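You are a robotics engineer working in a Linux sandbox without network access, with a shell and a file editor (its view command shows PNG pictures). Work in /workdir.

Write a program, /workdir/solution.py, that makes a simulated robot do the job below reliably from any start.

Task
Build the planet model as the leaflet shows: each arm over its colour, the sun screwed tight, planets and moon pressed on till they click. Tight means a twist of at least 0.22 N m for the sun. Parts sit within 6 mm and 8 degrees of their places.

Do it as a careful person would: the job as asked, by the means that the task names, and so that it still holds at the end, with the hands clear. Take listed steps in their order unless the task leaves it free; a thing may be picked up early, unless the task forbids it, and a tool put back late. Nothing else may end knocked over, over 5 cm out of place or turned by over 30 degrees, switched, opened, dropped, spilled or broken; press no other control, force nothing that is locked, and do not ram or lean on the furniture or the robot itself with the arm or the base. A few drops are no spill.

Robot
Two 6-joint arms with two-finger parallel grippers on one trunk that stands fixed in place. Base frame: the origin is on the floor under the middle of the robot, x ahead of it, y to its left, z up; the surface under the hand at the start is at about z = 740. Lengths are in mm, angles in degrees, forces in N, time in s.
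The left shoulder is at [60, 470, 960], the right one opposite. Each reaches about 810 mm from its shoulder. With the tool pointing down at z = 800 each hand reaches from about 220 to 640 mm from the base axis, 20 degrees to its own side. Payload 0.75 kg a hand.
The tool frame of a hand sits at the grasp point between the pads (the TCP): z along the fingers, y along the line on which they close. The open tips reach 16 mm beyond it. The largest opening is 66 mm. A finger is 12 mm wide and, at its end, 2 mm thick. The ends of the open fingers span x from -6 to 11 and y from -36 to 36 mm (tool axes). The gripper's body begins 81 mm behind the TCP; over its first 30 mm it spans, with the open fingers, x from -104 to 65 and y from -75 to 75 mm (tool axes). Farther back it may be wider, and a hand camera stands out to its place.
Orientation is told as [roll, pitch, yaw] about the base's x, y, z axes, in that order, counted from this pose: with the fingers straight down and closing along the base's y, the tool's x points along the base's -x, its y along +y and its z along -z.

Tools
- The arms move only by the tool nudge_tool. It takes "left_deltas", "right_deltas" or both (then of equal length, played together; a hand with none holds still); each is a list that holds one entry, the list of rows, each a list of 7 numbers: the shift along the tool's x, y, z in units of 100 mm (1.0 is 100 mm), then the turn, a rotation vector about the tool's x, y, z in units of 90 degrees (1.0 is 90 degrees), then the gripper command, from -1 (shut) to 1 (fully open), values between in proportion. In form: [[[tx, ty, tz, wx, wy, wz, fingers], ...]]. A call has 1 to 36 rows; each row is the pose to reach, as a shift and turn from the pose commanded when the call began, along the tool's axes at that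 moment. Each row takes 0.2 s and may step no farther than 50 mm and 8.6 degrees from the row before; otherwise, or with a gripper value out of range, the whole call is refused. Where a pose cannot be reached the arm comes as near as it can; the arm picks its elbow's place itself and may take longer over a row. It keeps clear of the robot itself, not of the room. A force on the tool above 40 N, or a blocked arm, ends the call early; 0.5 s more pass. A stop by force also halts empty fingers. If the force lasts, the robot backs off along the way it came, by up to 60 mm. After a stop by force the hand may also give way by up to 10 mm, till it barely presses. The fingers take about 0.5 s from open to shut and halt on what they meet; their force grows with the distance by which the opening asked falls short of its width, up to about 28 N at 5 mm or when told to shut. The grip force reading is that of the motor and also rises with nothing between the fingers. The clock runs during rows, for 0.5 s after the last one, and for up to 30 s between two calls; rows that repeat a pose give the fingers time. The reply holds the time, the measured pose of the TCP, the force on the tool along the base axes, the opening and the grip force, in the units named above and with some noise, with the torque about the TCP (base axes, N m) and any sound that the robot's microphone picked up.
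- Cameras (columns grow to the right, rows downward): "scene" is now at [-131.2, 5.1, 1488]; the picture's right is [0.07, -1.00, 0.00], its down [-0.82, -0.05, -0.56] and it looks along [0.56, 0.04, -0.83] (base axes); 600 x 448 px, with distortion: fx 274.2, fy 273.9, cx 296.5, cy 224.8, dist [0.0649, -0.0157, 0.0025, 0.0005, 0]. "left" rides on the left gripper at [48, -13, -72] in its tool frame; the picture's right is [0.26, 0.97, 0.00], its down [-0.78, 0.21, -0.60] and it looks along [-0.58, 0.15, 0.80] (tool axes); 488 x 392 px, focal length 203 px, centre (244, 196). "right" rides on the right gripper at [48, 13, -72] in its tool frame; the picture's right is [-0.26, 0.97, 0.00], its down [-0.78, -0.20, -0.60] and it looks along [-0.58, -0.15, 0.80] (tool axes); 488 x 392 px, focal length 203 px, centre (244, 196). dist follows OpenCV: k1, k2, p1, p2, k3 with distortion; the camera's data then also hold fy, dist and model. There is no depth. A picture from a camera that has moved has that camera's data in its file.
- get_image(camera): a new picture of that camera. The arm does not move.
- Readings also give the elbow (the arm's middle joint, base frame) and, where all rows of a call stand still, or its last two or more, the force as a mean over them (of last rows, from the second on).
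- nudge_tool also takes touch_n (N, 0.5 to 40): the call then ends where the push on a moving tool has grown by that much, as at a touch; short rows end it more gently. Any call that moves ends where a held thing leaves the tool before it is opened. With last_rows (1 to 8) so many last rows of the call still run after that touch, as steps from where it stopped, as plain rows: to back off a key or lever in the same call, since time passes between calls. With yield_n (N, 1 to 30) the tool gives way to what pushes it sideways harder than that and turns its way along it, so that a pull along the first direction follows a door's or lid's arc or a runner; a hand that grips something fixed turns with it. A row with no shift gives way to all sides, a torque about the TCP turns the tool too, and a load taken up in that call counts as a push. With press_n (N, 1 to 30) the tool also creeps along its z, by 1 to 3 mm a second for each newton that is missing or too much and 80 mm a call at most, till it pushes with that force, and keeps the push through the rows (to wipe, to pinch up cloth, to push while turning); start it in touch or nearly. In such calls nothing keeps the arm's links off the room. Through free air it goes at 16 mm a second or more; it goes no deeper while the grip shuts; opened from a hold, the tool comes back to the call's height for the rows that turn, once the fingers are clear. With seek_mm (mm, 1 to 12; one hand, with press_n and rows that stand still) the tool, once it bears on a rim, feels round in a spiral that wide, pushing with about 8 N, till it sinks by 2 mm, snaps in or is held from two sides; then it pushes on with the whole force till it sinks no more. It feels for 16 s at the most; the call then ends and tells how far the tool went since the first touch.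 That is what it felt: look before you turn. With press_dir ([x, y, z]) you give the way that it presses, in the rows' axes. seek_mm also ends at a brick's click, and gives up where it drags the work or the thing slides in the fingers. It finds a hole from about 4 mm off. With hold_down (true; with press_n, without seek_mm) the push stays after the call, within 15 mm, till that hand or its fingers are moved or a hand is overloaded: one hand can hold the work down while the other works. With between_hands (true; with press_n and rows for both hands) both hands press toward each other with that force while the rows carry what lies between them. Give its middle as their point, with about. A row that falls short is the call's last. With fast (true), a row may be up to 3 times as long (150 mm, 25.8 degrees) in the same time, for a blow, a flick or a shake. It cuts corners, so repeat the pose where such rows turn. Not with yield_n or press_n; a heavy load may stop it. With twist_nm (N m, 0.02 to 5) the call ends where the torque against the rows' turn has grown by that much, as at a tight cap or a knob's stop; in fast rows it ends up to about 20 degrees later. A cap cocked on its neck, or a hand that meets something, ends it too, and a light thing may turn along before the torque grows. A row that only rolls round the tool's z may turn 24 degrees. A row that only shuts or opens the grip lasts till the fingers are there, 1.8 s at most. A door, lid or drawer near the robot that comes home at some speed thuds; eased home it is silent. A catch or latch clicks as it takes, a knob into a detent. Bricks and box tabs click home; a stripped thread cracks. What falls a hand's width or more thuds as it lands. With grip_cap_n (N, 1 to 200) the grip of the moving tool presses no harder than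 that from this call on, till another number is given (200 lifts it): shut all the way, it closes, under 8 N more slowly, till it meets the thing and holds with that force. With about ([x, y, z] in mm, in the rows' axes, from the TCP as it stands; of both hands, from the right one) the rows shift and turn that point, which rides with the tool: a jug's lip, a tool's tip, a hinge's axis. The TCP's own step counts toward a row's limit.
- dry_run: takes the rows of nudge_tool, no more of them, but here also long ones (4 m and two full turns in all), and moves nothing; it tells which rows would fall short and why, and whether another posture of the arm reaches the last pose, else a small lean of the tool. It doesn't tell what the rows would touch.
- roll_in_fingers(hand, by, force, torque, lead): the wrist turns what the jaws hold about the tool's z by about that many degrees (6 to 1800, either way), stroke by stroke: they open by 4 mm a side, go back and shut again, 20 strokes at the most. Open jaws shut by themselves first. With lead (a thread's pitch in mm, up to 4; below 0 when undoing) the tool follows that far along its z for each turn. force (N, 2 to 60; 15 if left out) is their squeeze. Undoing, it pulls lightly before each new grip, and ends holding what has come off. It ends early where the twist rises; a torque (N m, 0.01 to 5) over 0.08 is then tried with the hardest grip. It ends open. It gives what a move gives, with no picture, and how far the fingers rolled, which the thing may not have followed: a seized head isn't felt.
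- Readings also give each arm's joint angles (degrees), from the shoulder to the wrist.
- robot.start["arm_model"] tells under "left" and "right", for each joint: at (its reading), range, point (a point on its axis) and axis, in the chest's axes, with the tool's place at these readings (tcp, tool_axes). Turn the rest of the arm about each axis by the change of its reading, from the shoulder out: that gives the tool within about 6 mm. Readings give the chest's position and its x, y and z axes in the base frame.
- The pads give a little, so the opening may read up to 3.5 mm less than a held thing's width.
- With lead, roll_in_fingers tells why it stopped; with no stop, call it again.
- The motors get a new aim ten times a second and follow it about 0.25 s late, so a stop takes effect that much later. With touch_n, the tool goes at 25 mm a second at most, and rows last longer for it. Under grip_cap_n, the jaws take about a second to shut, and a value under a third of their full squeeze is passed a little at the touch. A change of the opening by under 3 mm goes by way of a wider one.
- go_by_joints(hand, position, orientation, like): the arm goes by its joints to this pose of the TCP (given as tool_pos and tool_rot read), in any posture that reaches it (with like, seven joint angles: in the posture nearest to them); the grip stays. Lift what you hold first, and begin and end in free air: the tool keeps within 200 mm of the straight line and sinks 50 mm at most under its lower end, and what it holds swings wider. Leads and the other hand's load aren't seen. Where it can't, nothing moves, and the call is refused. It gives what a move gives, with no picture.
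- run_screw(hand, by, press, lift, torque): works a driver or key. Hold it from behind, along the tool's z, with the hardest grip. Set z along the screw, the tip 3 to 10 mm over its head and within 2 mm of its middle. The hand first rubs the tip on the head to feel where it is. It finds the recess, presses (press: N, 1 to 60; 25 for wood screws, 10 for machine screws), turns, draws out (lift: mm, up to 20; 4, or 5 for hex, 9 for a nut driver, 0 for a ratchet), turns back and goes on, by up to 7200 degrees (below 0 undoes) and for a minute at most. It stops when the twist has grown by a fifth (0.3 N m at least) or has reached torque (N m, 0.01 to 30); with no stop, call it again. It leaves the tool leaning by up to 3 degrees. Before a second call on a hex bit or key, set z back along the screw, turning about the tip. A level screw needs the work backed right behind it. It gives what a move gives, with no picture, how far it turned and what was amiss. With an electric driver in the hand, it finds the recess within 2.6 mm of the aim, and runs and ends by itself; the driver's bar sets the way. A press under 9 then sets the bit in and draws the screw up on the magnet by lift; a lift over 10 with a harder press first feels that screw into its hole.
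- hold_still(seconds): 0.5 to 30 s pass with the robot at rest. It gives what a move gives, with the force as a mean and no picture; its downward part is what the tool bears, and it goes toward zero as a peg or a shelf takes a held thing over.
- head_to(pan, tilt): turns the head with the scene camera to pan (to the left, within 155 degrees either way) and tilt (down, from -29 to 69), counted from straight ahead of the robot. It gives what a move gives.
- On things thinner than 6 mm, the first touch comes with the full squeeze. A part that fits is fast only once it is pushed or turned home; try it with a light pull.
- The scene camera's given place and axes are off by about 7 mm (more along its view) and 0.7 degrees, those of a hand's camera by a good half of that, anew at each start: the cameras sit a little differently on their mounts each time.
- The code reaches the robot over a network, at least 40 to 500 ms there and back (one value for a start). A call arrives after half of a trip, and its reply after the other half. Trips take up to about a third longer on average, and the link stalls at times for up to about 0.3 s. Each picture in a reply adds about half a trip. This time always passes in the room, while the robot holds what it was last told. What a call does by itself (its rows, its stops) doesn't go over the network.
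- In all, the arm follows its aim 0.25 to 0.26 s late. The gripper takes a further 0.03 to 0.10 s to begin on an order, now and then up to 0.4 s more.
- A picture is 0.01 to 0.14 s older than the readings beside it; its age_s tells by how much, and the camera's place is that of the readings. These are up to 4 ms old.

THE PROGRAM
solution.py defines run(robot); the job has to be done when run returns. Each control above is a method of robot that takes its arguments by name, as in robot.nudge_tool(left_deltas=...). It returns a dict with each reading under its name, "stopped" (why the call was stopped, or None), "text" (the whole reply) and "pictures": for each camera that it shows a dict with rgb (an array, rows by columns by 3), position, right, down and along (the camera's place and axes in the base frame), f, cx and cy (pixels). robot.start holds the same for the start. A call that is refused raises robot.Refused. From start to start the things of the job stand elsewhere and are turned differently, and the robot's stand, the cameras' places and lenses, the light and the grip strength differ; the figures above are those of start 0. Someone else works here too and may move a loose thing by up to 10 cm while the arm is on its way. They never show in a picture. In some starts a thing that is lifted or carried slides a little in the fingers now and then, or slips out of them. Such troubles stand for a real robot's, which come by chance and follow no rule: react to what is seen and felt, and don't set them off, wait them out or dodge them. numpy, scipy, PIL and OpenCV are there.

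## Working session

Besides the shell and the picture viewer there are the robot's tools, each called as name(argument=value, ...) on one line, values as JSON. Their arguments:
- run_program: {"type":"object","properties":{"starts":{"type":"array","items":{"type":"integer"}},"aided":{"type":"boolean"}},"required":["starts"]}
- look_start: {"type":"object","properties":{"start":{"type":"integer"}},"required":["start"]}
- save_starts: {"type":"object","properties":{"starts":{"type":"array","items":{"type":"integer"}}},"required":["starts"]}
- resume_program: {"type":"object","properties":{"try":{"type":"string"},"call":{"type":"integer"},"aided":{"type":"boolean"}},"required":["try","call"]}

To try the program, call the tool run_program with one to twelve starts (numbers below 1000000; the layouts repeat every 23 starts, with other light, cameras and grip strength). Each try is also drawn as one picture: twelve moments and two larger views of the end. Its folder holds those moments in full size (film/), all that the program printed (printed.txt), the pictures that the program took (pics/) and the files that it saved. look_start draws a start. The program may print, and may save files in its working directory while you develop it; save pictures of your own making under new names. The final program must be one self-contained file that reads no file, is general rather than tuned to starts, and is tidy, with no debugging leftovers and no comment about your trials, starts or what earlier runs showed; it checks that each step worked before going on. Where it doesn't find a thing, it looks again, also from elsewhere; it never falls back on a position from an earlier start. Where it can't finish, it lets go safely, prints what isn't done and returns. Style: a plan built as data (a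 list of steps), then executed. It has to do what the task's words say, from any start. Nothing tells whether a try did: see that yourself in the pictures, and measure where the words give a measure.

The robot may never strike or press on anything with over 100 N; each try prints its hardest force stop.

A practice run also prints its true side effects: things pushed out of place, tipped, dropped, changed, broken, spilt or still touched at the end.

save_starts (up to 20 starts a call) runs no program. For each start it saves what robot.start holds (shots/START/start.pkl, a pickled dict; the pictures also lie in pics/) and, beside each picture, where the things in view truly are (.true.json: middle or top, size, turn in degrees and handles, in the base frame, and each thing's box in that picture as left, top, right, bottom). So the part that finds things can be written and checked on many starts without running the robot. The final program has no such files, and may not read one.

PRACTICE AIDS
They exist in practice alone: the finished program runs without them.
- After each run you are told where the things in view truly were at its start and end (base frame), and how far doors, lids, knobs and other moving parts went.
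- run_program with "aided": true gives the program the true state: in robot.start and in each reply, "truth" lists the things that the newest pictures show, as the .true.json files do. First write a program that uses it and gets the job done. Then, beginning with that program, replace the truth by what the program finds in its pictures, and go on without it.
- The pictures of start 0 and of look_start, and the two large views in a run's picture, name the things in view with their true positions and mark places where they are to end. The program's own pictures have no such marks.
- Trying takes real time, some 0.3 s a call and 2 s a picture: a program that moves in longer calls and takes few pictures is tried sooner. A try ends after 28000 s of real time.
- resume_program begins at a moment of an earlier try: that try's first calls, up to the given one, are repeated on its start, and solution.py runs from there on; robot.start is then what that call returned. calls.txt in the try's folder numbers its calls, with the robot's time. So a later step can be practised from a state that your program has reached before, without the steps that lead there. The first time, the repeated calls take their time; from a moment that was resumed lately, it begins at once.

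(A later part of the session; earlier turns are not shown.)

```bash
cd /workdir && cat src/90_plan.py src/70_shop.py
```

```text
# ------------------------------------------------------------------ the plan

PLAN = [
    ('find the dial and the parts', Builder.survey, ()),
    ("clear the dial's way", Builder.clear_the_way, ()),
    ('slide the dial within reach', Builder.slide_dial, ()),
    *((f'put on the {colour} arm', Builder.thread_on, (colour + ' arm', level, colour))
      for level, colour in enumerate(('yellow', 'orange', 'red', 'blue', 'green', 'grey'))),
    ('put on the brass collar', Builder.thread_on, ('brass collar', 6)),
    ('screw the sun tight', Builder.screw_on, ('sun',)),
    ('press on the green planet', Builder.press_on, ('green planet', 'green')),
    ('press on the grey planet', Builder.press_on, ('grey planet', 'grey')),
    ('press on the moon', Builder.press_on, ('white moon', 'blue', 1)),
    ('press on the blue planet', Builder.press_on, ('blue planet', 'blue')),
    ('press on the yellow planet', Builder.press_on, ('yellow planet', 'yellow')),
    ('press on the orange planet', Builder.press_on, ('orange planet', 'orange')),
    ('press on the red planet', Builder.press_on, ('red planet', 'red')),
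    ('lay the ring on the yellow planet', Builder.lay_on, ('planet ring', 'yellow planet')),
    ('take the hands clear', Builder.park, ()),
]
ATTEMPTS = 4


def carry_out(builder, words, action, arguments):
    """Tries a step until it has worked; tells whether it has."""
    for _ in range(ATTEMPTS):
        try:
            action(builder, *arguments)
            return True
        except (Trouble, builder.robot.Refused) as trouble:
            print(f'While trying to {words}: {trouble}.')
            log('TROUBLE', trouble, 'call', builder.robot.n)
        for _ in range(ATTEMPTS):
            try:
                builder.recover()
                break
            except (Trouble, builder.robot.Refused) as trouble:
                print(f'While recovering: {trouble}.')
                log('TROUBLE', trouble, 'call', builder.robot.n)
    return False


def run(robot, builder=None, first=0):
    builder = builder or Builder(robot)
    for k, step in list(enumerate(PLAN))[first:]:
        if not carry_out(builder, *step):
            print('Not done: ' + '; '.join(words for words, _, _ in PLAN[k:-1]) + '.')
            carry_out(builder, *PLAN[-1])
            return
        checkpoint(builder, f'step {k}')
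    print('The planet model is built.')


# ----------------------------------------------------------- the work place

PARKED = {'left': rad([10, -25, 115, 0, 85, 0]), 'right': rad([-10, -25, 115, 0, 85, 0])}
SURVEY = ((660, 70), (660, 260), (660, 450), (480, 480), (480, 280), (300, 480), (300, 280), (320, 60))
DECK = (box((0, 183), (-800, 800), (838,)), box((0, 168), (350, 800), (1000,)), box((0, 168), (-800, -350), (1000,)))
GOOD_FIT = .45
EASING = (15, 10.5, 6.8, 3.8, 1.8, .6, 0)


class Workshop:
    """What is known of the table, and the moves and looks that keep it so."""

    def __init__(self, robot):
        self.robot = robot
        self.arms = [Arm(robot, side) for side in SHOULDER]
        self.parts = make_parts()
        self.dial = None
        self.ground = Floor()
        self.clutter = self.ground.height + 125
        self.pegs = np.zeros((0, 4))
        self.views, self.sightings, self.dial_places = [], [], []
        self.working = None
        self.missed = set()

    # ---- moving

    def room(self, without=None):
        floor = self.ground.under(self.clutter)
        floor.lay(self.dial(rim(102, 0, 40)))
        for block in DECK:
            floor.lay(block)
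        balls = [self.pegs] + [part.placed_balls() for part in self.parts.values()
                               if part.pose and part is not without]
        if without is not self.dial:
            balls.append(self.dial.carry(beads(EZ * 10, EZ * (STUD_TOP - 5), 5.8)))
        return Room(floor, np.vstack(balls + [[[0, 0, 0, 1]]]))

    def travel(self, arm, goal, hold=2):
        """Takes a hand, with what it holds, over everything to a joint vector."""
        if self.working not in (None, arm):
            self.park()
        self.working = arm
        balls = arm.load.placed_balls(arm.held) if arm.load else None
        for stop in [PARKED[arm.side]] * arm.lost + [goal]:
            legs = self.room(arm.load).route(arm, arm.q, stop, max(arm.opening, arm.width), balls)
            arm.follow(legs, hold=hold, step=30 if arm.load else 44)
            if arm.lost:
                arm.resume()
        arm.lost = bool(abs(arm.q - goal)[:4].max() > rad(2.5))
        if arm.lost:
            raise Trouble(f'the {arm.side} hand did not get where it was sent')

    def park(self):
        if self.working:
            self.travel(self.working, PARKED[self.working.side], hold=0)
            self.working = None

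    # ---- looking

    def vantages(self, arm, at, distances, leans, swings=(0,), rolls=(0,)):
        """Free joint vectors from which the hand's camera looks at a point."""
        room, toward = self.room(), bearing(at - arm.base.p)
        turns = [leaning(toward + swing, lean) @ rot_z(roll)
                 for lean in rad(leans) for swing in rad(swings) for roll in rad(rolls)]
        qs = [arm.reach(Pose(at - R @ [20, 0, distance], R), WRIST_REACH) for distance in distances for R in turns]
        return [q for q in qs if q is not None and room.clearance(arm, q, FULL_OPENING) > 25]

    def look(self, arm, q):
        if not arm.load:
            arm.opening = FULL_OPENING
        self.travel(arm, q)
        return self.review(arm.view())

    def review(self, view):
        """Notes the loose parts in whose place a view shows bare wood."""
        for part in self.parts.values():
            if part.pose and not part.fitted and part is not view.arm.load:
                points = part.placed_balls()[part.balls[:, 2] < 8, :3]
                points = points[view.shows(points) & (norm(points - view.pose.p, axis=1) < 330)]
                colours = view.colours(view.project(points)[None])[0] if len(points) else np.zeros((0, 3))
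                bare = (likeness(colours, 'wood') > .2) & (likeness(colours, part.paint) < -.8)
                if bare.sum() > .4 * (part.balls[:, 2] < 8).sum() and bare.mean() > .7:
                    log('missed', part.name, truth_gap(self, part))
                    self.missed.add(part)
        return view

    def find_dial(self):
        """Finds the dial with the head's camera, and the big things about it."""
        for pan, tilt in ((0, 48), (15, 56), (-15, 56), (0, 64)):
            self.robot.head_to(pan=pan, tilt=tilt)
            scene = View(self.robot.get_image(camera='scene')['pictures']['scene'])
            dial, match = spot_dial(scene, [500, 0], 260, rad(np.arange(0, 360, 8)))
            if match > .55:
                self.dial, _ = fit_dial(scene, dial, True)
                return scene
        raise Trouble('the star dial is not to be seen')

    def sight_dial(self, arm, count, distances):
        """Looks at the dial from very different postures, as sightings for the calibration."""
        options = self.vantages(arm, self.dial.p, distances, (0, 12, 25, 40, 55), (-50, -25, 0, 25, 50),
                                range(-150, 151, 50))
        chosen = [min(options, key=lambda q: norm((q - arm.q) * JOINT_SCALE))]
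        while len(chosen) < count:
            chosen.append(max(options, key=lambda q: min(norm((q - c) * [1, 1, 1, .6, 1, .5]) for c in chosen)))
        for q in sorted(chosen, key=lambda q: q[5]):
            view = self.look(arm, q)
            self.views.append(view)
            dial, _ = spot_dial(view, self.dial.p, 130, self.dial.yaw + rad(np.arange(-12, 13, 4)))
            dial, count = fit_dial(view, dial, False)
            if count > 100:
                self.sightings.append((view, view.pose.inverse() @ dial, len(self.dial_places) - 1))

    def recalibrate(self):
        self.dial_places, gaps = calibrate(self.arms, self.sightings, self.dial_places)
        self.dial = self.dial_places[-1]
        for view in self.views:
            view.locate()
        log('calibrated', len(gaps), gaps.std(0) * [.4, .4, .4, .15, .15, .15], self.dial.p, deg(self.dial.yaw))

    def sweep(self, arm):
        """Looks over the arm's half of the table."""
        for x, y in SURVEY:
            at = np.array([x, y if arm.side == 'left' else -y, TABLE + 10])
            options = (q for lean in range(0, 61, 12) for q in self.vantages(arm, at, (160, 220, 280), (lean,)))
            q = next(options, None)
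            if q is not None:
                self.views.append(self.look(arm, q))

    def identify(self, wanted, views, area=WORK_AREA):
        """Finds these parts in some views; where two would share a place, the better fit has it."""
        for part in wanted:
            part.pose = None
        for batch in ([p for p in wanted if p.kind == 'arm'], [p for p in wanted if p.kind != 'arm']):
            known = [p.placed_balls()[p.balls[:, 2] < 8] for p in self.parts.values() if p.pose]
            taken = np.vstack([[[*self.dial.p, 98]]] + known)
            fits = [(*examine(part, guess, views, self.ground), part)
                    for part in batch for guess in guesses(part, views, area, taken)]
            for pose, merit, part in sorted(fits, key=lambda fit: -fit[1]):
                if merit > .35 and not part.pose and all(
                        norm(pose.p - other.pose.p) > .8 * (part.radius + other.radius)
                        for other in self.parts.values() if other.pose):
                    part.pose = pose
                    log('found', part.name, pose.p, deg([pose.yaw, pose.tilt]), round(merit, 2), truth_gap(self, part))

    def survey(self):
        for arm in self.arms:
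            arm.follow([PARKED[arm.side]])
        scene = self.find_dial()
        self.clutter = np.maximum(self.clutter, clutter_heights(scene, self.ground, self.dial))
        self.dial_places, seen = [self.dial], self.dial
        for arm in self.arms:
            self.sight_dial(arm, 9, (160, 220, 280))
            self.sweep(arm)
        self.recalibrate()
        scene.pose = self.dial @ seen.inverse() @ scene.pose
        boards = find_boards(self.views)
        self.ground = board_ground(boards)
        self.pegs = np.vstack([pose.carry(pegs) for pose, (_, pegs) in zip(boards, BOARDS)])
        self.identify(list(self.parts.values()), self.views)
        self.missed.clear()
        self.clutter = clutter_heights(scene, self.ground, self.dial)
        for part in self.parts.values():
            self.trim_clutter(part)

    def trim_clutter(self, part):
        """What the head's camera took for clutter close to a part is the part itself."""
        if part.pose:
            grid = self.ground.grid[..., :2]
            away = np.min([norm(grid - ball[:2], axis=2) - ball[3] for ball in part.placed_balls()[::3]], 0)
            self.clutter = np.minimum(self.clutter, TABLE + np.maximum(away - 28, 0) ** 1.3)

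    def search(self, part):
        """Looks for a part that is not where it was: round that place first, then everywhere."""
        last = part.pose.p if part.pose else None
        if last is not None:
            arm, views = min(self.arms, key=lambda arm: norm(arm.base.p - last)), []
            for spot in [np.zeros(3), *rim(85, 0, 5)]:
                at = np.array([*(last + spot)[:2], TABLE + 10])
                options = (q for lean in range(0, 61, 12) for q in self.vantages(arm, at, (160, 220, 280), (lean,)))
                views += [self.look(arm, q) for q in islice(options, 1)]
            self.identify([part], views, (last[0] - 220, last[0] + 220, last[1] - 220, last[1] + 220))
        if not part.pose:
            self.views = []
            for arm in self.arms:
                self.sweep(arm)
            self.identify([part], self.views)
        self.missed.discard(part)
        if not part.pose:
            raise Trouble(f'the {part.name} is not to be found')
        self.trim_clutter(part)

    def find_missed(self):
        for part in [part for part in self.parts.values() if part in self.missed]:
            self.search(part)

    def side_view(self, arm, part, tool):
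        """A view of a part from above and beside the tool pose that is to grip it."""
        room, options = self.room(), []
        points = part.pose(np.vstack([part.balls[part.balls[:, 2] < 8, :3], rim(part.radius + 8, 0, 8)]))
        for shift in np.vstack([rim(55, 65, 8), rim(35, 85, 8), [[0, 0, 60]]]):
            q, preview = arm.reach(tool + shift), copy(arm.last_view)
            if q is not None and room.clearance(arm, q, FULL_OPENING) > 12:
                preview.pose = (tool + shift) @ arm.mount
                rays = unit(np.array([preview.pose.p, (tool @ arm.mount).p + EZ * 25]) - part.pose.p)
                options.append((-preview.shows(points).mean() ** 2 * (.1 + norm(rays[0] - rays[1])), q))
        return [self.look(arm, cheapest(options)[1])] if options else []
```

```bash
cd /workdir && cat src/10_geometry.py src/20_arm.py
```

```text
"""Builds the planet model from its parts, in the order of the leaflet.

Both arms calibrate themselves on the star dial, survey the table and slide the
dial to where they reach it from above.  Every part is then looked at, picked
up, brought to its place, felt home and checked.  Lengths are in mm.
"""
from copy import copy
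from dataclasses import dataclass, field, replace
from functools import cached_property
from itertools import islice, product

import cv2
import numpy as np
from scipy.optimize import least_squares
from scipy.spatial import ConvexHull, KDTree
from scipy.spatial.distance import cdist
from scipy.spatial.transform import Rotation

rad, deg, norm = np.radians, np.degrees, np.linalg.norm
EX, EY, EZ = np.eye(3)


class Trouble(Exception):
    """A step did not go as it should."""


# ----------------------------------------------------------------- geometry

def rot_y(a):
    c, s = np.cos(a), np.sin(a)
    return np.array([[c, 0, s], [0, 1, 0], [-s, 0, c]])


def rot_z(a):
    c, s = np.cos(a), np.sin(a)
    return np.array([[c, -s, 0], [s, c, 0], [0, 0, 1]])


def turn(vector):
    """Rotation matrix of a rotation vector."""
    return cv2.Rodrigues(np.asarray(vector, float))[0]


def turn_vector(matrix):
    return Rotation.from_matrix(matrix).as_rotvec()


def unit(v):
    return v / np.maximum(norm(v, axis=-1, keepdims=True), 1e-9)


def bearing(v):
    return np.arctan2(v[1], v[0])


def wrap(a):
    return (a + np.pi) % (2 * np.pi) - np.pi


def aligning(a, b):
    """The shortest rotation that takes the direction a to b."""
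    axis = np.cross(a, b)
    return turn(unit(axis) * np.arctan2(norm(axis), np.dot(a, b)))


class Pose:
    """A rigid placement: position p and rotation R."""

    def __init__(self, p=(0, 0, 0), R=np.eye(3)):
        self.p, self.R = np.array(p, float), R

    def __matmul__(self, other):
        return Pose(self.p + self.R @ other.p, self.R @ other.R)

    def __call__(self, points):
        return np.asarray(points, float) @ self.R.T + self.p

    def __add__(self, shift):
        return Pose(self.p + shift, self.R)

    def __sub__(self, shift):
        return Pose(self.p - shift, self.R)

    def carry(self, balls):
        """Places balls given as rows of x, y, z and radius."""
        balls = np.array(balls, float)
        return np.c_[self(balls[:, :3]), balls[:, 3]]

    def inverse(self):
        return Pose(-self.R.T @ self.p, self.R.T)

    @property
    def yaw(self):
        return bearing(self.R[:, 0])

    @property
    def tilt(self):
        return np.arccos(np.clip(self.R[2, 2], -1, 1))


FINGERS_DOWN = np.diag([-1., 1, -1])


def leaning(azimuth, lean):
    """Tool rotation with a level closing line; the fingers point toward azimuth by lean."""
    return rot_z(azimuth) @ rot_y(-lean) @ FINGERS_DOWN


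# --------------------------------------------------------------- kinematics
# Joints: waist, shoulder, elbow, forearm roll, wrist pitch, tool roll.

SHOULDER = {'left': (60, 470, 960), 'right': (60, -470, 960)}
UPPER_ARM, FOREARM, HAND = np.array([60., 0, 300]), 300., 199.7
WRIST_REACH, WRIST_LIMIT = 592., 600.
JOINT_LOW, JOINT_HIGH = rad([[-120, -80, 20, -165, 14, -168], [120, 68.5, 165, 165, 121, 168]])
JOINT_SCALE = np.array([550., 550, 420, 200, 200, 130])      # mm of motion for a radian
STIFFNESS = deg([2.7, 4.6, 5.6, .82, 1.8, .18])              # N m for a radian


class Linkage:
    """The kinematics of an arm whose shoulder has the pose base."""

    def __init__(self, base):
        self.base = base

    def chain(self, q):
        """Tool pose, and a point and the axis of every joint."""
        waist = self.base.R @ rot_z(q[0])
        upper = waist @ rot_y(q[1])
        fore = upper @ rot_y(q[2])
        rolled = fore @ rot_z(q[3])
        pitched = rolled @ rot_y(q[4])
        elbow = self.base.p + upper @ UPPER_ARM
        wrist = elbow + fore[:, 2] * FOREARM
        tool = Pose(wrist + pitched[:, 2] * HAND, pitched @ rot_z(q[5]))
        return (tool, [self.base.p] * 2 + [elbow] + [wrist] * 3,
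                [waist[:, 2], waist[:, 1], waist[:, 1], fore[:, 2], rolled[:, 1], pitched[:, 2]])

    def forward(self, q):
        return self.chain(q)[0]

    def jacobian(self, q):
        """Metres and radians of the tool for each radian of a joint."""
        tool, points, axes = self.chain(q)
        return np.vstack([np.cross(axes, tool.p - points).T / 1000, np.transpose(axes)])

    def inverse(self, tool):
        tool = self.base.inverse() @ tool
        w = tool.p - tool.R[:, 2] * HAND
        upper, offset = norm(UPPER_ARM), np.arctan2(UPPER_ARM[0], UPPER_ARM[2])
        bend = np.arccos(np.clip((w @ w - upper ** 2 - FOREARM ** 2) / (2 * upper * FOREARM), -1, 1))
        shoulder = (np.arctan2(norm(w[:2]), w[2]) - offset
                    - np.arctan2(FOREARM * np.sin(bend), upper + FOREARM * np.cos(bend)))
        m = (rot_z(bearing(w)) @ rot_y(shoulder + bend + offset)).T @ tool.R
        return np.array([bearing(w), shoulder, bend + offset, np.arctan2(m[1, 2], m[0, 2]),
                         np.arccos(np.clip(m[2, 2], -1, 1)), np.arctan2(m[2, 1], -m[2, 0])])

    def stretch(self, tool):
        return norm(tool.p - tool.R[:, 2] * HAND - self.base.p)

    def reach(self, tool, limit=WRIST_LIMIT):
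        """The joints for a tool pose, or None if it lies outside the arm's range."""
        if self.stretch(tool) > limit:
            return None
        q = self.inverse(tool)
        return q if np.all(q > JOINT_LOW) and np.all(q < JOINT_HIGH) else None


# ------------------------------------------------------------------ one arm

FULL_OPENING = 66.


def read_tool(reply, side):
    turned = Rotation.from_euler('xyz', reply[side + '_tool_rot'], degrees=True).as_matrix()
    return Pose(reply[side + '_tool_pos'], turned @ FINGERS_DOWN)


def read_camera(picture):
    axes = np.array([picture['right'], picture['down'], picture['along']], float).T
    return Pose(picture['position'], Rotation.from_matrix(axes).as_matrix())


class Arm(Linkage):
    """Moves one arm in true joint angles, making up for offsets, sag and friction."""

    SETTLED = rad([.03, .04, .05, .07, .07, .25])

    def __init__(self, robot, side):
        super().__init__(Pose(SHOULDER[side]))
        self.nominal = Linkage(self.base)
        self.robot, self.side, self.reply = robot, side, robot.start
        tool = read_tool(robot.start, side)
        self.given_mount = tool.inverse() @ read_camera(robot.start['pictures'][side])
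        self.mount = self.given_mount
        self.offset = np.zeros(6)
        self.command = self.nominal.inverse(tool)
        self.opening = FULL_OPENING
        self.lost = False
        self.heard = ''
        self.load = self.held = None        # the part in the fingers and its pose in the tool's frame
        self.woods, self.last_view = [], None

    @property
    def q(self):
        return self.nominal.inverse(read_tool(self.reply, self.side)) + self.offset

    @property
    def tool(self):
        return self.forward(self.q)

    @property
    def width(self):
        return self.reply[self.side + '_gripper_width']

    @property
    def force(self):
        return np.array(self.reply[self.side + '_ft_force'])

    @property
    def twist(self):
        """The torque with which the tool turns things clockwise, seen from above."""
        return self.reply[self.side + '_torque'][2]

    def lead(self, q):
        """How far the joints' commands must lead them when they move down and up their scales."""
        tool, points, _ = self.chain(q)
        lever = norm((.55 * points[3] + .45 * tool.p - self.base.p)[:2]) / 100
        return rad([[-.17, .06 - .37 * lever, -.4, -.15, -.4, -.25], [.12, 1.3 - .16 * lever, .55, .35, .15, .2]])

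    def note(self, reply):
        """Takes in a reply; after an early end the commanded pose is no longer known."""
        self.reply = reply
        self.heard += reply['text']
        if reply['stopped'] or 'out of reach' in reply['text']:
            self.lost = True
            self.command = self.bearing_down(0)
            raise Trouble(f'the {self.side} arm stopped early ({reply["stopped"] or "out of reach"})')

    def resume(self):
        """Makes the commanded pose known again, by swaying all joints to and fro in free air."""
        middle, self.lost = self.q, False
        for k in range(1, 5):
            goal = middle + (-1) ** k * rad(4)
            self.follow([goal], hold=1)
            self.command = self.command + (self.q - goal) / k

    def send(self, commands, hold=0, step=46., **options):
        """Plays commanded joint vectors, split into rows of a permitted size."""
        rows, last = [], self.command
        for command in commands:
            for n in range(1, 200):
                qs = np.linspace(last, command, n + 1)
                poses = [self.nominal.forward(q) for q in qs]
                if all(norm(a.p - b.p) < step and np.trace(a.R.T @ b.R) > 1 + 2 * np.cos(rad(8.4))
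                       for a, b in zip(poses, poses[1:])):
                    break
            rows += list(zip(qs[1:], poses[1:]))
            last = command
        rows += [(last, self.nominal.forward(last))] * hold
        fingers = 2 * self.opening / FULL_OPENING - 1
        while rows:
            origin, deltas = self.nominal.forward(self.command).inverse(), []
            while rows and len(deltas) < 36:
                move = origin @ rows[0][1]
                if deltas and np.trace(move.R) < -.9:
                    break
                deltas.append([*map(float, move.p / 100), *map(float, deg(turn_vector(move.R)) / 90),
                               float(fingers)])
                self.command = rows.pop(0)[0]
            self.note(self.robot.nudge_tool(**{self.side + '_deltas': [deltas]}, **options))

    def follow(self, qs, force=None, **options):
        """Goes through true joint vectors; force is what the tool is to put on its surroundings."""
        at, commands = self.q, []
        command = np.clip(self.command, *(at - self.offset + self.lead(at)))
        for q in qs:
            moves = abs(q - at) > self.SETTLED
            command = np.where(moves, q - self.offset + np.where(q > at, *self.lead(q)[::-1]), command)
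            at = np.where(moves, q, at)
            commands.append(command + self.give(q, force))
        self.send(commands, **options)

    def give(self, q, force):
        """How far the joints' commands must lead for the tool to push with a force."""
        return 0 if force is None else self.jacobian(q)[:3].T @ force / STIFFNESS

    def glide(self, goal, pace=12., **options):
        """Goes to a tool pose along a straight line, by pace mm a row."""
        start = self.tool
        spin = turn_vector(goal.R @ start.R.T)
        shares = np.linspace(0, 1, 2 + int(max(norm(goal.p - start.p), 150 * norm(spin)) / pace))[1:]
        self.follow([np.clip(self.inverse(Pose(start.p + (goal.p - start.p) * s, turn(spin * s) @ start.R)),
                             JOINT_LOW - .05, JOINT_HIGH + .02) for s in shares], **options)

    def dip(self, goal, heights, push=0.):
        """Comes straight down to a pose through these heights above it, then pushes down.

        Every joint runs one way from the start, so that its friction is the same each time.
        """
        q = self.inverse(goal)
        shifts, above = self.jacobian(q)[:3], self.inverse(goal + EZ * heights[0]) - q
        for joint, angle, others in ((0, rad(.6), [3]), (2, rad(.8) * np.sign(above[2]), [1, 4])):
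            above[joint] += angle
            above[others] -= np.linalg.lstsq(shifts[:, others], shifts[:, joint] * angle, rcond=None)[0]
        low = q - self.offset + np.where(above < 0, *self.lead(q)[::-1])
        top = q + above - self.offset + np.where(above < 0, *self.lead(q))
        self.send([top, top] + [low + above * h / heights[0] for h in heights[1:]]
                  + [low + self.give(q, -EZ * push * s) for s in (.5, 1) if push], hold=1)
        return self.tool.p - goal.p

    def bearing_down(self, push):
        """The command that leaves the arm where it is, pushing down on what it touches."""
        give, (down, up) = self.give(self.q, -EZ * push), self.lead(self.q)
        return self.q - self.offset + give + (up + down) / 2 + np.tanh(give / rad(.1)) * (up - down) / 2

    def roll_to(self, angle):
        """Turns the last joint alone, keeping whatever push the command holds."""
        turns = np.linspace(0, angle - self.offset[5] - self.command[5], 2 + int(abs(angle - self.q[5]) / rad(18)))
        rows = [[0, 0, 0, 0, 0, float(deg(a) / 90), 2 * self.opening / FULL_OPENING - 1] for a in turns[1:]]
        self.command = self.command + np.eye(6)[5] * turns[-1]
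        self.note(self.robot.nudge_tool(**{self.side + '_deltas': [rows + rows[-1:]]}))

    def relax(self):
        """Takes away whatever push the command still holds."""
        self.send([self.bearing_down(0)])

    def grip(self, opening, **options):
        self.opening = float(np.clip(opening, 0, FULL_OPENING))
        self.send([], hold=2, **options)

    def view(self):
        picture = self.robot.get_image(camera=self.side)['pictures'][self.side]
        read = self.nominal.inverse(read_camera(picture) @ self.given_mount.inverse())
        self.last_view = View(picture, self, read)
        return self.last_view
```

```bash
cd /workdir && cat src/30_view.py src/40_parts.py src/50_world.py
```

```text
# ----------------------------------------------------------------- pictures

TABLE = 740.
WOOD = np.array([170., 125, 75])


class View:
    """A picture with its camera; colours are scaled so that the table looks alike in all."""

    def __init__(self, picture, arm=None, read=None):
        self.arm, self.read = arm, read
        self.focal = np.array([picture['f'], picture.get('fy', picture['f'])], float)
        self.centre = np.array([picture['cx'], picture['cy']], float)
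        self.dist = picture.get('dist')
        self.pose = read_camera(picture)
        self.width = arm.width if arm else None
        self.locate()
        self.raw = np.asarray(picture['rgb'])
        woods = arm.woods if arm else []
        if len(woods) < 20:
            woods.append(self.wood_colour())
        self.gain = (WOOD / np.median(woods, 0)).astype('f4')

    def colours(self, uv, how=cv2.INTER_LINEAR):
        return sample(self.raw, uv, how) * self.gain

    def riding(self, frame):
        """This view with its camera told in another frame."""
        view = copy(self)
        view.pose = frame.inverse() @ self.pose
        return view

    def shows(self, points):
        uv = self.project(points)
        u, v = np.moveaxis(np.where(self.inside(uv)[..., None], uv, 0).astype(int), -1, 0)
        return (u > 0) & (self.free[v, u] > 0) & ((points - self.pose.p) @ self.pose.R[:, 2] > 15)

    def locate(self):
        if self.arm:
            self.tool = self.arm.forward(self.read + self.arm.offset)
            self.pose = self.tool @ self.arm.mount

    def project(self, points, pose=None):
        pose = pose or self.pose
        local = (points - pose.p) @ pose.R
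        xy = np.clip(local[..., :2] / np.maximum(local[..., 2:], 1), -2, 2)
        if self.dist is not None:
            k1, k2, p1, p2, _ = self.dist
            x, y, r2 = xy[..., :1], xy[..., 1:], np.minimum((xy * xy).sum(-1, keepdims=True), 3)
            xy = xy * (1 + k1 * r2 + k2 * r2 * r2) + np.concatenate(
                [2 * p1 * x * y + p2 * (r2 + 2 * x * x), p1 * (r2 + 2 * y * y) + 2 * p2 * x * y], -1)
        return xy * self.focal + self.centre

    def inside(self, uv, margin=2):
        return np.all((uv >= margin) & (uv < np.array(self.raw.shape[1::-1]) - margin), -1)

    def wood_colour(self):
        uv = self.project(table_grid(230, 760, -600, 600, 8)).reshape(-1, 2)
        u, v = uv[self.inside(uv)].astype(int).T
        seen = self.raw[v, u].astype(float) + 1
        seen = seen[(seen[:, 0] > 1.35 * seen[:, 2]) & (seen[:, 0] > seen[:, 1]) & (seen[:, 0] > 60)]
        return np.median(seen, 0) if len(seen) > 30 else WOOD

    @cached_property
    def free(self):
        """The pixels that the hand's own fingers do not cover."""
        mask = np.ones(self.raw.shape[:2], 'u1')
        for points in finger_points(FINGER[1], self.width) if self.arm else ():
            local = self.arm.mount.inverse()(points)
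            local = local[local[:, 2] > 6]
            outline = cv2.convexHull((local[:, :2] / local[:, 2:] * self.focal + self.centre).astype('i4'))
            cv2.fillConvexPoly(mask, outline, 0)
        return cv2.erode(mask, np.ones((3, 3)), iterations=2)

    def bare_wood(self):
        red, green, blue = np.log(cv2.GaussianBlur(self.raw * self.gain, (0, 0), 1) + 2).transpose(2, 0, 1)
        warm = green - blue
        wood = (warm > .27) & (warm < .95) & (abs(red - green - .6 * warm) < .13) & (green > np.log(35))
        return cv2.morphologyEx(wood.astype('u1'), cv2.MORPH_OPEN, np.ones((5, 5))) > 0


def table_grid(x0, x1, y0, y1, step, z=TABLE):
    x, y = np.meshgrid(np.arange(x0, x1, step), np.arange(y0, y1, step))
    return np.dstack([x, y, np.full(x.shape, z)])


def sample(image, uv, how=cv2.INTER_LINEAR):
    return cv2.remap(image, uv[..., 0].astype('f4'), uv[..., 1].astype('f4'), how)


# ----------------------------------------------------------------- the dial
# Its frame lies in the middle of its face, with x along the green arrow.

FACE = 20.5
ARROWS = ('green', 'yellow', 'red', 'grey', 'orange', 'blue')
ARROW_COLOURS = np.array([[90., 170, 100], [230, 190, 50], [200, 50, 45],
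                          [130, 130, 135], [225, 130, 60], [50, 100, 190]])
FACE_COLOUR = np.array([50., 52, 80])
ARROW_SHAPE = np.array([[81.6, 0, 0], [35.7, 11.25, 0], [45.6, 0, 0], [35.7, -11.25, 0]])


def arrow_edges():
    """Points on the arrows' outlines, with their outward normals and the arrow's number."""
    spans = (np.linspace(.2, .9, 10), np.linspace(.3, .7, 3), np.linspace(.3, .7, 3), np.linspace(.1, .8, 10))
    edges = [(a + (b - a) * s, np.cross(unit(b - a), EZ))
             for a, b, span in zip(ARROW_SHAPE, np.roll(ARROW_SHAPE, -1, 0), spans) for s in span]
    turned = np.concatenate([np.array(edges) @ rot_z(k * np.pi / 3).T for k in range(6)])
    return turned[:, 0], turned[:, 1], np.repeat(np.arange(6), len(edges))


EDGE_POINTS, EDGE_NORMALS, EDGE_ARROW = arrow_edges()


def spot_dial(view, middle, radius, yaws):
    """Rough pose of the dial near a place, by matching its face; and how well it matches."""
    def opponents(rgb):
        return np.dstack([rgb[..., 0] - rgb[..., 2], rgb[..., 1] - rgb[..., 0]])

    corner, size = np.array(middle[:2]) - radius - 100, 2 * radius + 200
    grid = table_grid(corner[0], corner[0] + size, corner[1], corner[1] + size, 2, TABLE + FACE)
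    flat = opponents(view.colours(view.project(grid)))
    best = (-1, None)
    for yaw in yaws:
        face = np.tile(WOOD.astype('f4'), (100, 100, 1))
        cv2.circle(face, (50, 50), 48, FACE_COLOUR.tolist(), -1)
        for k, colour in enumerate(ARROW_COLOURS):
            shape = (ARROW_SHAPE @ rot_z(yaw + k * np.pi / 3).T)[:, :2] / 2 + 50
            cv2.fillPoly(face, [(shape * 8).astype('i4')], colour.tolist(), shift=3)
        _, score, _, at = cv2.minMaxLoc(cv2.matchTemplate(flat, opponents(face), cv2.TM_CCOEFF_NORMED))
        if score > best[0]:
            best = (score, Pose([*(corner + 100 + 2 * np.array(at)), TABLE + FACE], rot_z(yaw)))
    return best[1], best[0]


def trace_arrows(view, dial, width):
    """Finds the arrows' edges within width pixels of where this dial pose puts them."""
    uv = view.project(dial(EDGE_POINTS))
    along = unit(view.project(dial(EDGE_POINTS + np.cross(EZ, EDGE_NORMALS) * .1)) - uv)
    out = view.project(dial(EDGE_POINTS + EDGE_NORMALS * .1)) - uv
    out = unit(out - along * (out * along).sum(1, keepdims=True))
    steps = np.arange(-width - 1, width + 1.01, .5)
    strip = view.colours(uv[:, None] + out[:, None] * steps[:, None], cv2.INTER_CUBIC)
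    contrast = ARROW_COLOURS[EDGE_ARROW] - FACE_COLOUR
    level = np.einsum('ijk,ik->ij', strip, contrast / (contrast ** 2).sum(1, keepdims=True))
    fall = level[:, :-2] - level[:, 2:]
    fall = fall[:, :-2] / 4 + fall[:, 1:-1] / 2 + fall[:, 2:] / 4
    i, row = np.clip(fall.argmax(1), 1, fall.shape[1] - 2), np.arange(len(uv))
    a, b, c = fall[row, i - 1], fall[row, i], fall[row, i + 1]
    shift = steps[i + 2] + .5 * np.clip(.5 * (a - c) / (a - 2 * b + c - 1e-9), -1, 1)
    found = uv + out * shift[:, None]
    beyond = view.colours((found + 3 * out)[:, None])[:, 0]
    good = (b > .08) & (beyond[:, 2] > beyond[:, 0]) & view.inside(uv, 4)
    return found, out, good


def fit_dial(view, dial, level):
    """Fits the dial to its arrows' edges; returns the pose and how many edge points agree."""
    free = [0, 1, 5] if level else list(range(6))
    for width in (10, 6, 3, 2, 2):
        found, out, good = trace_arrows(view, dial, width)
        if good.sum() < 15:
            return dial, 0

        def moved(x):
            change = np.zeros(6)
            change[free] = x[1:]
            return Pose(dial.p + change[:3], turn(change[3:] / 100) @ dial.R)

        def misfit(x):
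            gaps = ((view.project(moved(x)(EDGE_POINTS)) - found) * out).sum(1)[good] + x[0]
            return np.r_[gaps, 3 * x[0], x[1:] * (.1 if width > 6 else .001)]

        fit = least_squares(misfit, np.zeros(len(free) + 1), loss='cauchy', f_scale=width / 6)
        dial = moved(fit.x)
    return dial, int((abs(fit.fun[:good.sum()]) < .6).sum())


def calibrate(arms, sightings, dials):
    """Fits the arms' joint offsets, camera mounts and bases, and the dial's places, to the sightings.

    A sighting is (view, the dial's pose in the camera, which of the dial's places).
    """
    def unpack(x):
        for arm, y in zip(arms, x[:34].reshape(2, 17)):
            arm.offset = rad(y[:6])
            arm.mount = Pose(arm.given_mount.p + y[6:9], arm.given_mount.R @ turn(rad(y[9:12])))
            arm.base = Pose(arm.nominal.base.p + y[12:15], turn(rad([*y[15:], 0])))
        return [Pose(dial.p + y[:3], rot_z(rad(y[3])) @ dial.R)
                for dial, y in zip(dials, x[34:].reshape(-1, 4))]

    def misfit(x):
        places, gaps = unpack(x), []
        for view, seen, k in sightings:
            view.locate()
            dial = view.pose @ seen
            twist = dial.R @ places[k].R.T
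            gaps += [(dial.p - places[k].p) / .4, deg((twist - twist.T)[[2, 0, 1], [1, 2, 0]] / 2) / .15]
        spread = [3, 2, 2, 4, 2, 3, 8, 8, 8, .6, .6, .6, 2, 2, 2, 1, 1] * 2 + [50, 50, .2, 20] * len(dials)
        return np.concatenate(gaps + [x / spread])

    fit = least_squares(misfit, np.zeros(34 + 4 * len(dials)), loss='soft_l1', f_scale=2)
    gaps = misfit(fit.x)[:6 * len(sightings)]
    return unpack(fit.x), gaps.reshape(-1, 6)


# ---------------------------------------------------------------- the parts

def box(x, y, z):
    return np.array([[a, b, c] for a in x for b in y for c in z], float)


def prism(radius, low, high, sides=20, x=0.):
    a = (np.arange(sides) + .5) * 2 * np.pi / sides
    return np.array([[x + radius * np.cos(t), radius * np.sin(t), z] for t in a for z in (low, high)])


def beads(a, b, radius):
    line = np.linspace(a, b, 2 + int(norm(np.subtract(b, a)) / (1.5 * radius)))
    return np.c_[line, np.full(len(line), radius)]


def bead_ring(radius, z, size, count):
    return np.c_[prism(radius, z, z, count)[::2], np.full(count, size)]


@dataclass(eq=False)
class Part:
    name: str
    kind: str
    paint: str
    solids: list            # convex point sets that show the paint; a number is a ball's radius
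    balls: np.ndarray       # balls that stand for it as an obstacle
    radius: float
    foot: float = 0         # height of its origin when it stands upright
    hole: np.ndarray = None     # the upper rim of its bore
    pins: tuple = ()        # (distance from the hub, height) of an arm's pins
    pose: Pose = None
    fitted: bool = False

    def placed_balls(self, pose=None):
        return (pose or self.pose).carry(self.balls)


HUB_HEIGHT, HUB_FLATS, SOCKET, STUD = 12., 21.6, 8., 7.
BOARD, RING_STAND = 6., 15.
FLANGE_TOP, POST_TOP, SUN_SEAT, STUD_TOP = 8., 90.5, 93.5, 103.5      # above the dial's face
# The boards' half sizes and their pegs as balls; the ring's stand is in the middle of the second.
BOARDS = (((119, 129), [(-85, y, 8, 4.5) for y in range(-100, 101, 40)] + [(72, 100, 8, 4.5)]),
          ((125, 125), [(x, y, 10, 2) for x in (-75, 0, 75) for y in (-75, 0, 75)]))


def rim(radius, z, sides=20):
    return prism(radius, z, z, sides)[::2]


def arm_part(colour, *pins):
    """Origin under the middle of the hub, x along the bar."""
    end = max(x for x, _ in pins) + 6
    cuts = np.linspace(10, end, 2 + int(end / 60))
    solids = [prism(12.5, 0, HUB_HEIGHT, 6)] + [box(x, (-5, 5), (0, 4)) for x in zip(cuts, cuts[1:])]
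    balls = [bead_ring(6.5, 6, 6, 6), beads((16, 0, 4), (end - 4, 0, 4), 4)]
    balls += [beads((x, 0, 8), (x, 0, height - 4), 4) for x, height in pins]
    return Part(colour + ' arm', 'arm', colour, solids, np.vstack(balls), HUB_FLATS / 2,
                hole=rim(5.9, HUB_HEIGHT, 6), pins=pins)


def ball_part(name, radius, paint=None, kind='planet', stem=(4.5, SOCKET), ledge=0):
    """Origin in the middle of the ball, with the socket or stem below it."""
    foot = radius + stem[1]
    solids = [radius, prism(stem[0], -foot, 0)] + [prism(ledge, -2, 0)] * bool(ledge)
    balls = [[0, 0, 0, radius], [0, 0, stem[0] - foot, stem[0]]]
    balls += list(bead_ring(ledge - 3, -1, 3, 16)) * bool(ledge)
    return Part(name, kind, paint or name.split()[0], solids, np.array(balls, float), radius, foot)


def make_parts():
    parts = [arm_part('yellow', (160, 106)), arm_part('orange', (130, 91)), arm_part('red', (106, 90)),
             arm_part('blue', (85, 76), (111, 80)), arm_part('green', (66, 65)), arm_part('grey', (50, 55)),
             ball_part('sun', 25.3, 'gold', 'sun', (7.5, 16)), ball_part('yellow planet', 17, ledge=20),
             ball_part('orange planet', 20), ball_part('red planet', 8.5), ball_part('blue planet', 10.5),
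             ball_part('green planet', 10), ball_part('grey planet', 7.5), ball_part('white moon', 6.5),
             Part('brass collar', 'collar', 'brass', [prism(11, 0, 14)], bead_ring(4, 7, 7, 6), 11,
                  hole=rim(6.1, 14)),
             Part('planet ring', 'ring', 'cream', [prism(29, 0, 4, 32)], bead_ring(26, 2, 3, 30), 29,
                  hole=rim(17.4, 4, 32))]
    return {part.name: part for part in parts}


# ------------------------------------------------------- room to move about

def convex(corners):
    """Half-spaces and surface points of the hull of some corners."""
    hull = ConvexHull(corners)
    planes = np.unique(hull.equations.round(4), axis=0)
    ends = hull.points[hull.simplices]
    points = [a + (b - a) * s for a, b in zip(ends.reshape(-1, 3), np.roll(ends, 1, 1).reshape(-1, 3))
              for s in np.linspace(0, 1, 2 + int(norm(b - a) / 22))]
    return planes, np.unique(np.round(points, 1), axis=0)


# A finger, with y counted outward from its pad, and the rest of the hand.
FINGER = convex(np.vstack([box((-2.5, 7.5), (0, 2.5), (16.3,)), box((-20, 25), (0, 28), (-35,)),
                           box((-25, 31), (0, 30), (-52,)), box((-25, 30), (10, 32), (-81,))]))
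PAD_MIDDLE = 2.5
HAND_BODY = [convex(b) for b in (box((-32, 24), (-75, 75), (-110, -81)),
                                 np.vstack([box((38, 57), (-25, 25), (-65,)), box((24, 68), (-25, 25), (-100, -82))]),
                                 box((-104, -32), (-30, 30), (-150, -85)),
                                 box((-35, 35), (-35, 35), (-230, -110)))]
BODY_POINTS = np.vstack([points for _, points in HAND_BODY])


def finger_points(points, opening):
    one = points + EY * opening / 2
    return one, one * [1, -1, 1]


def depth_outside(points, planes):
    return (points @ planes[:, :3].T + planes[:, 3]).max(-1)


class Floor:
    """A height map of whatever lies on the table."""

    X0, X1, Y0, Y1, CELL = 100., 1000., -800., 800., 2.5

    def __init__(self):
        self.grid = table_grid(self.X0, self.X1, self.Y0, self.Y1, self.CELL)
        self.height = self.grid[..., 2].copy()

    def cells(self, points):
        cell = np.round((np.asarray(points)[..., :2] - [self.X0, self.Y0]) / self.CELL).astype('i4')
        return np.clip(cell, 0, np.array(self.height.shape[::-1], 'i4') - 1)

    def __call__(self, points):
        cell = self.cells(points)
        return self.height[cell[..., 1], cell[..., 0]]

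    def lay(self, points):
        """Sets the ground under a convex shape to the shape's top."""
        cv2.fillConvexPoly(self.height, cv2.convexHull(self.cells(points)), float(points[:, 2].max()))

    def under(self, other):
        """This ground with another height map on top of it."""
        floor = copy(self)
        floor.height = np.maximum(self.height, other)
        return floor


def clutter_heights(scene, floor, dial):
    """How high the big things about may be: up to where the scene camera sees wood behind them."""
    ground = floor.grid[::4, ::4]
    levels = np.arange(0, 340, 10.)
    uv = scene.project(ground[:, :, None] + levels[:, None] * EZ)
    u, v = np.where(scene.inside(uv)[..., None], uv, 0).astype(int).transpose(3, 0, 1, 2)
    clear = scene.bare_wood()[v, u] & (u > 0)
    heights = np.where(clear.any(-1), levels[clear.argmax(-1)], levels[-1])
    heights[norm(ground[..., :2] - dial.p[:2], axis=-1) < 125] = 0
    heights[ground[..., 0] < 260] = 0
    heights = cv2.morphologyEx(heights, cv2.MORPH_OPEN, np.ones((5, 5)))
    heights = cv2.dilate(cv2.morphologyEx(heights, cv2.MORPH_CLOSE, np.ones((5, 5))), np.ones((2, 2)))
    return TABLE + cv2.resize(heights, floor.height.shape[::-1], interpolation=cv2.INTER_NEAREST)


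class Room:
    """Obstacles as a height map and balls (x, y, z, radius)."""

    def __init__(self, floor, balls):
        self.floor, self.balls = floor, balls

    def hand_gaps(self, tool, opening):
        """Clearance of a hand from the floor and from the balls."""
        points = tool(np.vstack([*finger_points(FINGER[1], opening), BODY_POINTS]))
        low = (points[:, 2] - self.floor(points)).min()
        local = tool.inverse()(self.balls[:, :3])
        near = norm(local + EZ * 90, axis=1) < 190
        if not near.any():
            return low, 50.
        local, radii = local[near], self.balls[near, 3]
        mirrored = np.c_[local[:, 0], abs(local[:, 1]) - opening / 2, local[:, 2]]
        gaps = [depth_outside(mirrored, FINGER[0])] + [depth_outside(local, p) for p, _ in HAND_BODY]
        return low, (np.min(gaps, 0) - radii).min()

    def ball_gaps(self, balls):
        low = (balls[:, 2] - balls[:, 3] - self.floor(balls)).min()
        return low, (cdist(balls[:, :3], self.balls[:, :3]) - balls[:, 3:] - self.balls[:, 3]).min()

    def clearance(self, arm, q, opening, load=None):
        """Least clearance of hand, forearm and a load given as balls in the tool's frame."""
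        tool, points, _ = arm.chain(q)
        balls = np.c_[np.linspace(points[2], points[3], 6), np.full(6, 45.)]
        if load is not None:
            balls = np.vstack([balls, tool.carry(load)])
        return min(*self.hand_gaps(tool, opening), *self.ball_gaps(balls))

    def route(self, arm, start, goal, opening, load=None, margin=22.):
        """Joint vectors from start to goal along the lowest way that passes over everything."""
        ends = [self.clearance(arm, q, opening, load) - 2 for q in (start, goal)]
        best, best_legs = -15, None
        for height in (0, 820, 860, 900, 940, 980, 1030, 1090):
            for pulls in ((0, 0), (.6, .6), (0, .6), (.6, 0)):
                legs = [start, *raised(arm, start, height, pulls[0]), *raised(arm, goal, height, pulls[1])[::-1], goal]
                spare = np.inf
                for q in np.vstack([np.linspace(a, b, 2 + int(abs((b - a) * JOINT_SCALE).max() / 14))
                                    for a, b in zip(legs, legs[1:])]):
                    wanted = min(margin, *(gap + .12 * norm((q - end) * JOINT_SCALE)
                                           for gap, end in zip(ends, (start, goal))))
                    spare = min(spare, self.clearance(arm, q, opening, load) - wanted)
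                    if spare <= best:
                        break
                if spare > best:
                    best, best_legs = spare, legs[1:]
                if best >= 0:
                    return best_legs
        if best_legs is None:
            raise Trouble(f'no free way for the {arm.side} hand')
        return best_legs


def raised(arm, q, height, pull):
    """Joint vectors that lift the tool to a height, drawing it in by pull and as reach demands."""
    tool, steps = arm.forward(q), []
    inward = unit((arm.base.p - tool.p) * [1, 1, 0])
    rise = max(height - tool.p[2], 0)
    for lift in np.linspace(0, rise, 1 + int(np.ceil(rise / 45)))[1:]:
        goal = tool + lift * (EZ + pull * inward)
        wrist = goal.p - goal.R[:, 2] * HAND - arm.base.p
        excess = norm(wrist[:2]) - np.sqrt(max(WRIST_REACH ** 2 - wrist[2] ** 2, 0))
        q = np.clip(arm.inverse(goal + inward * max(excess, 0)), JOINT_LOW, JOINT_HIGH)
        steps.append(q)
    return steps
```

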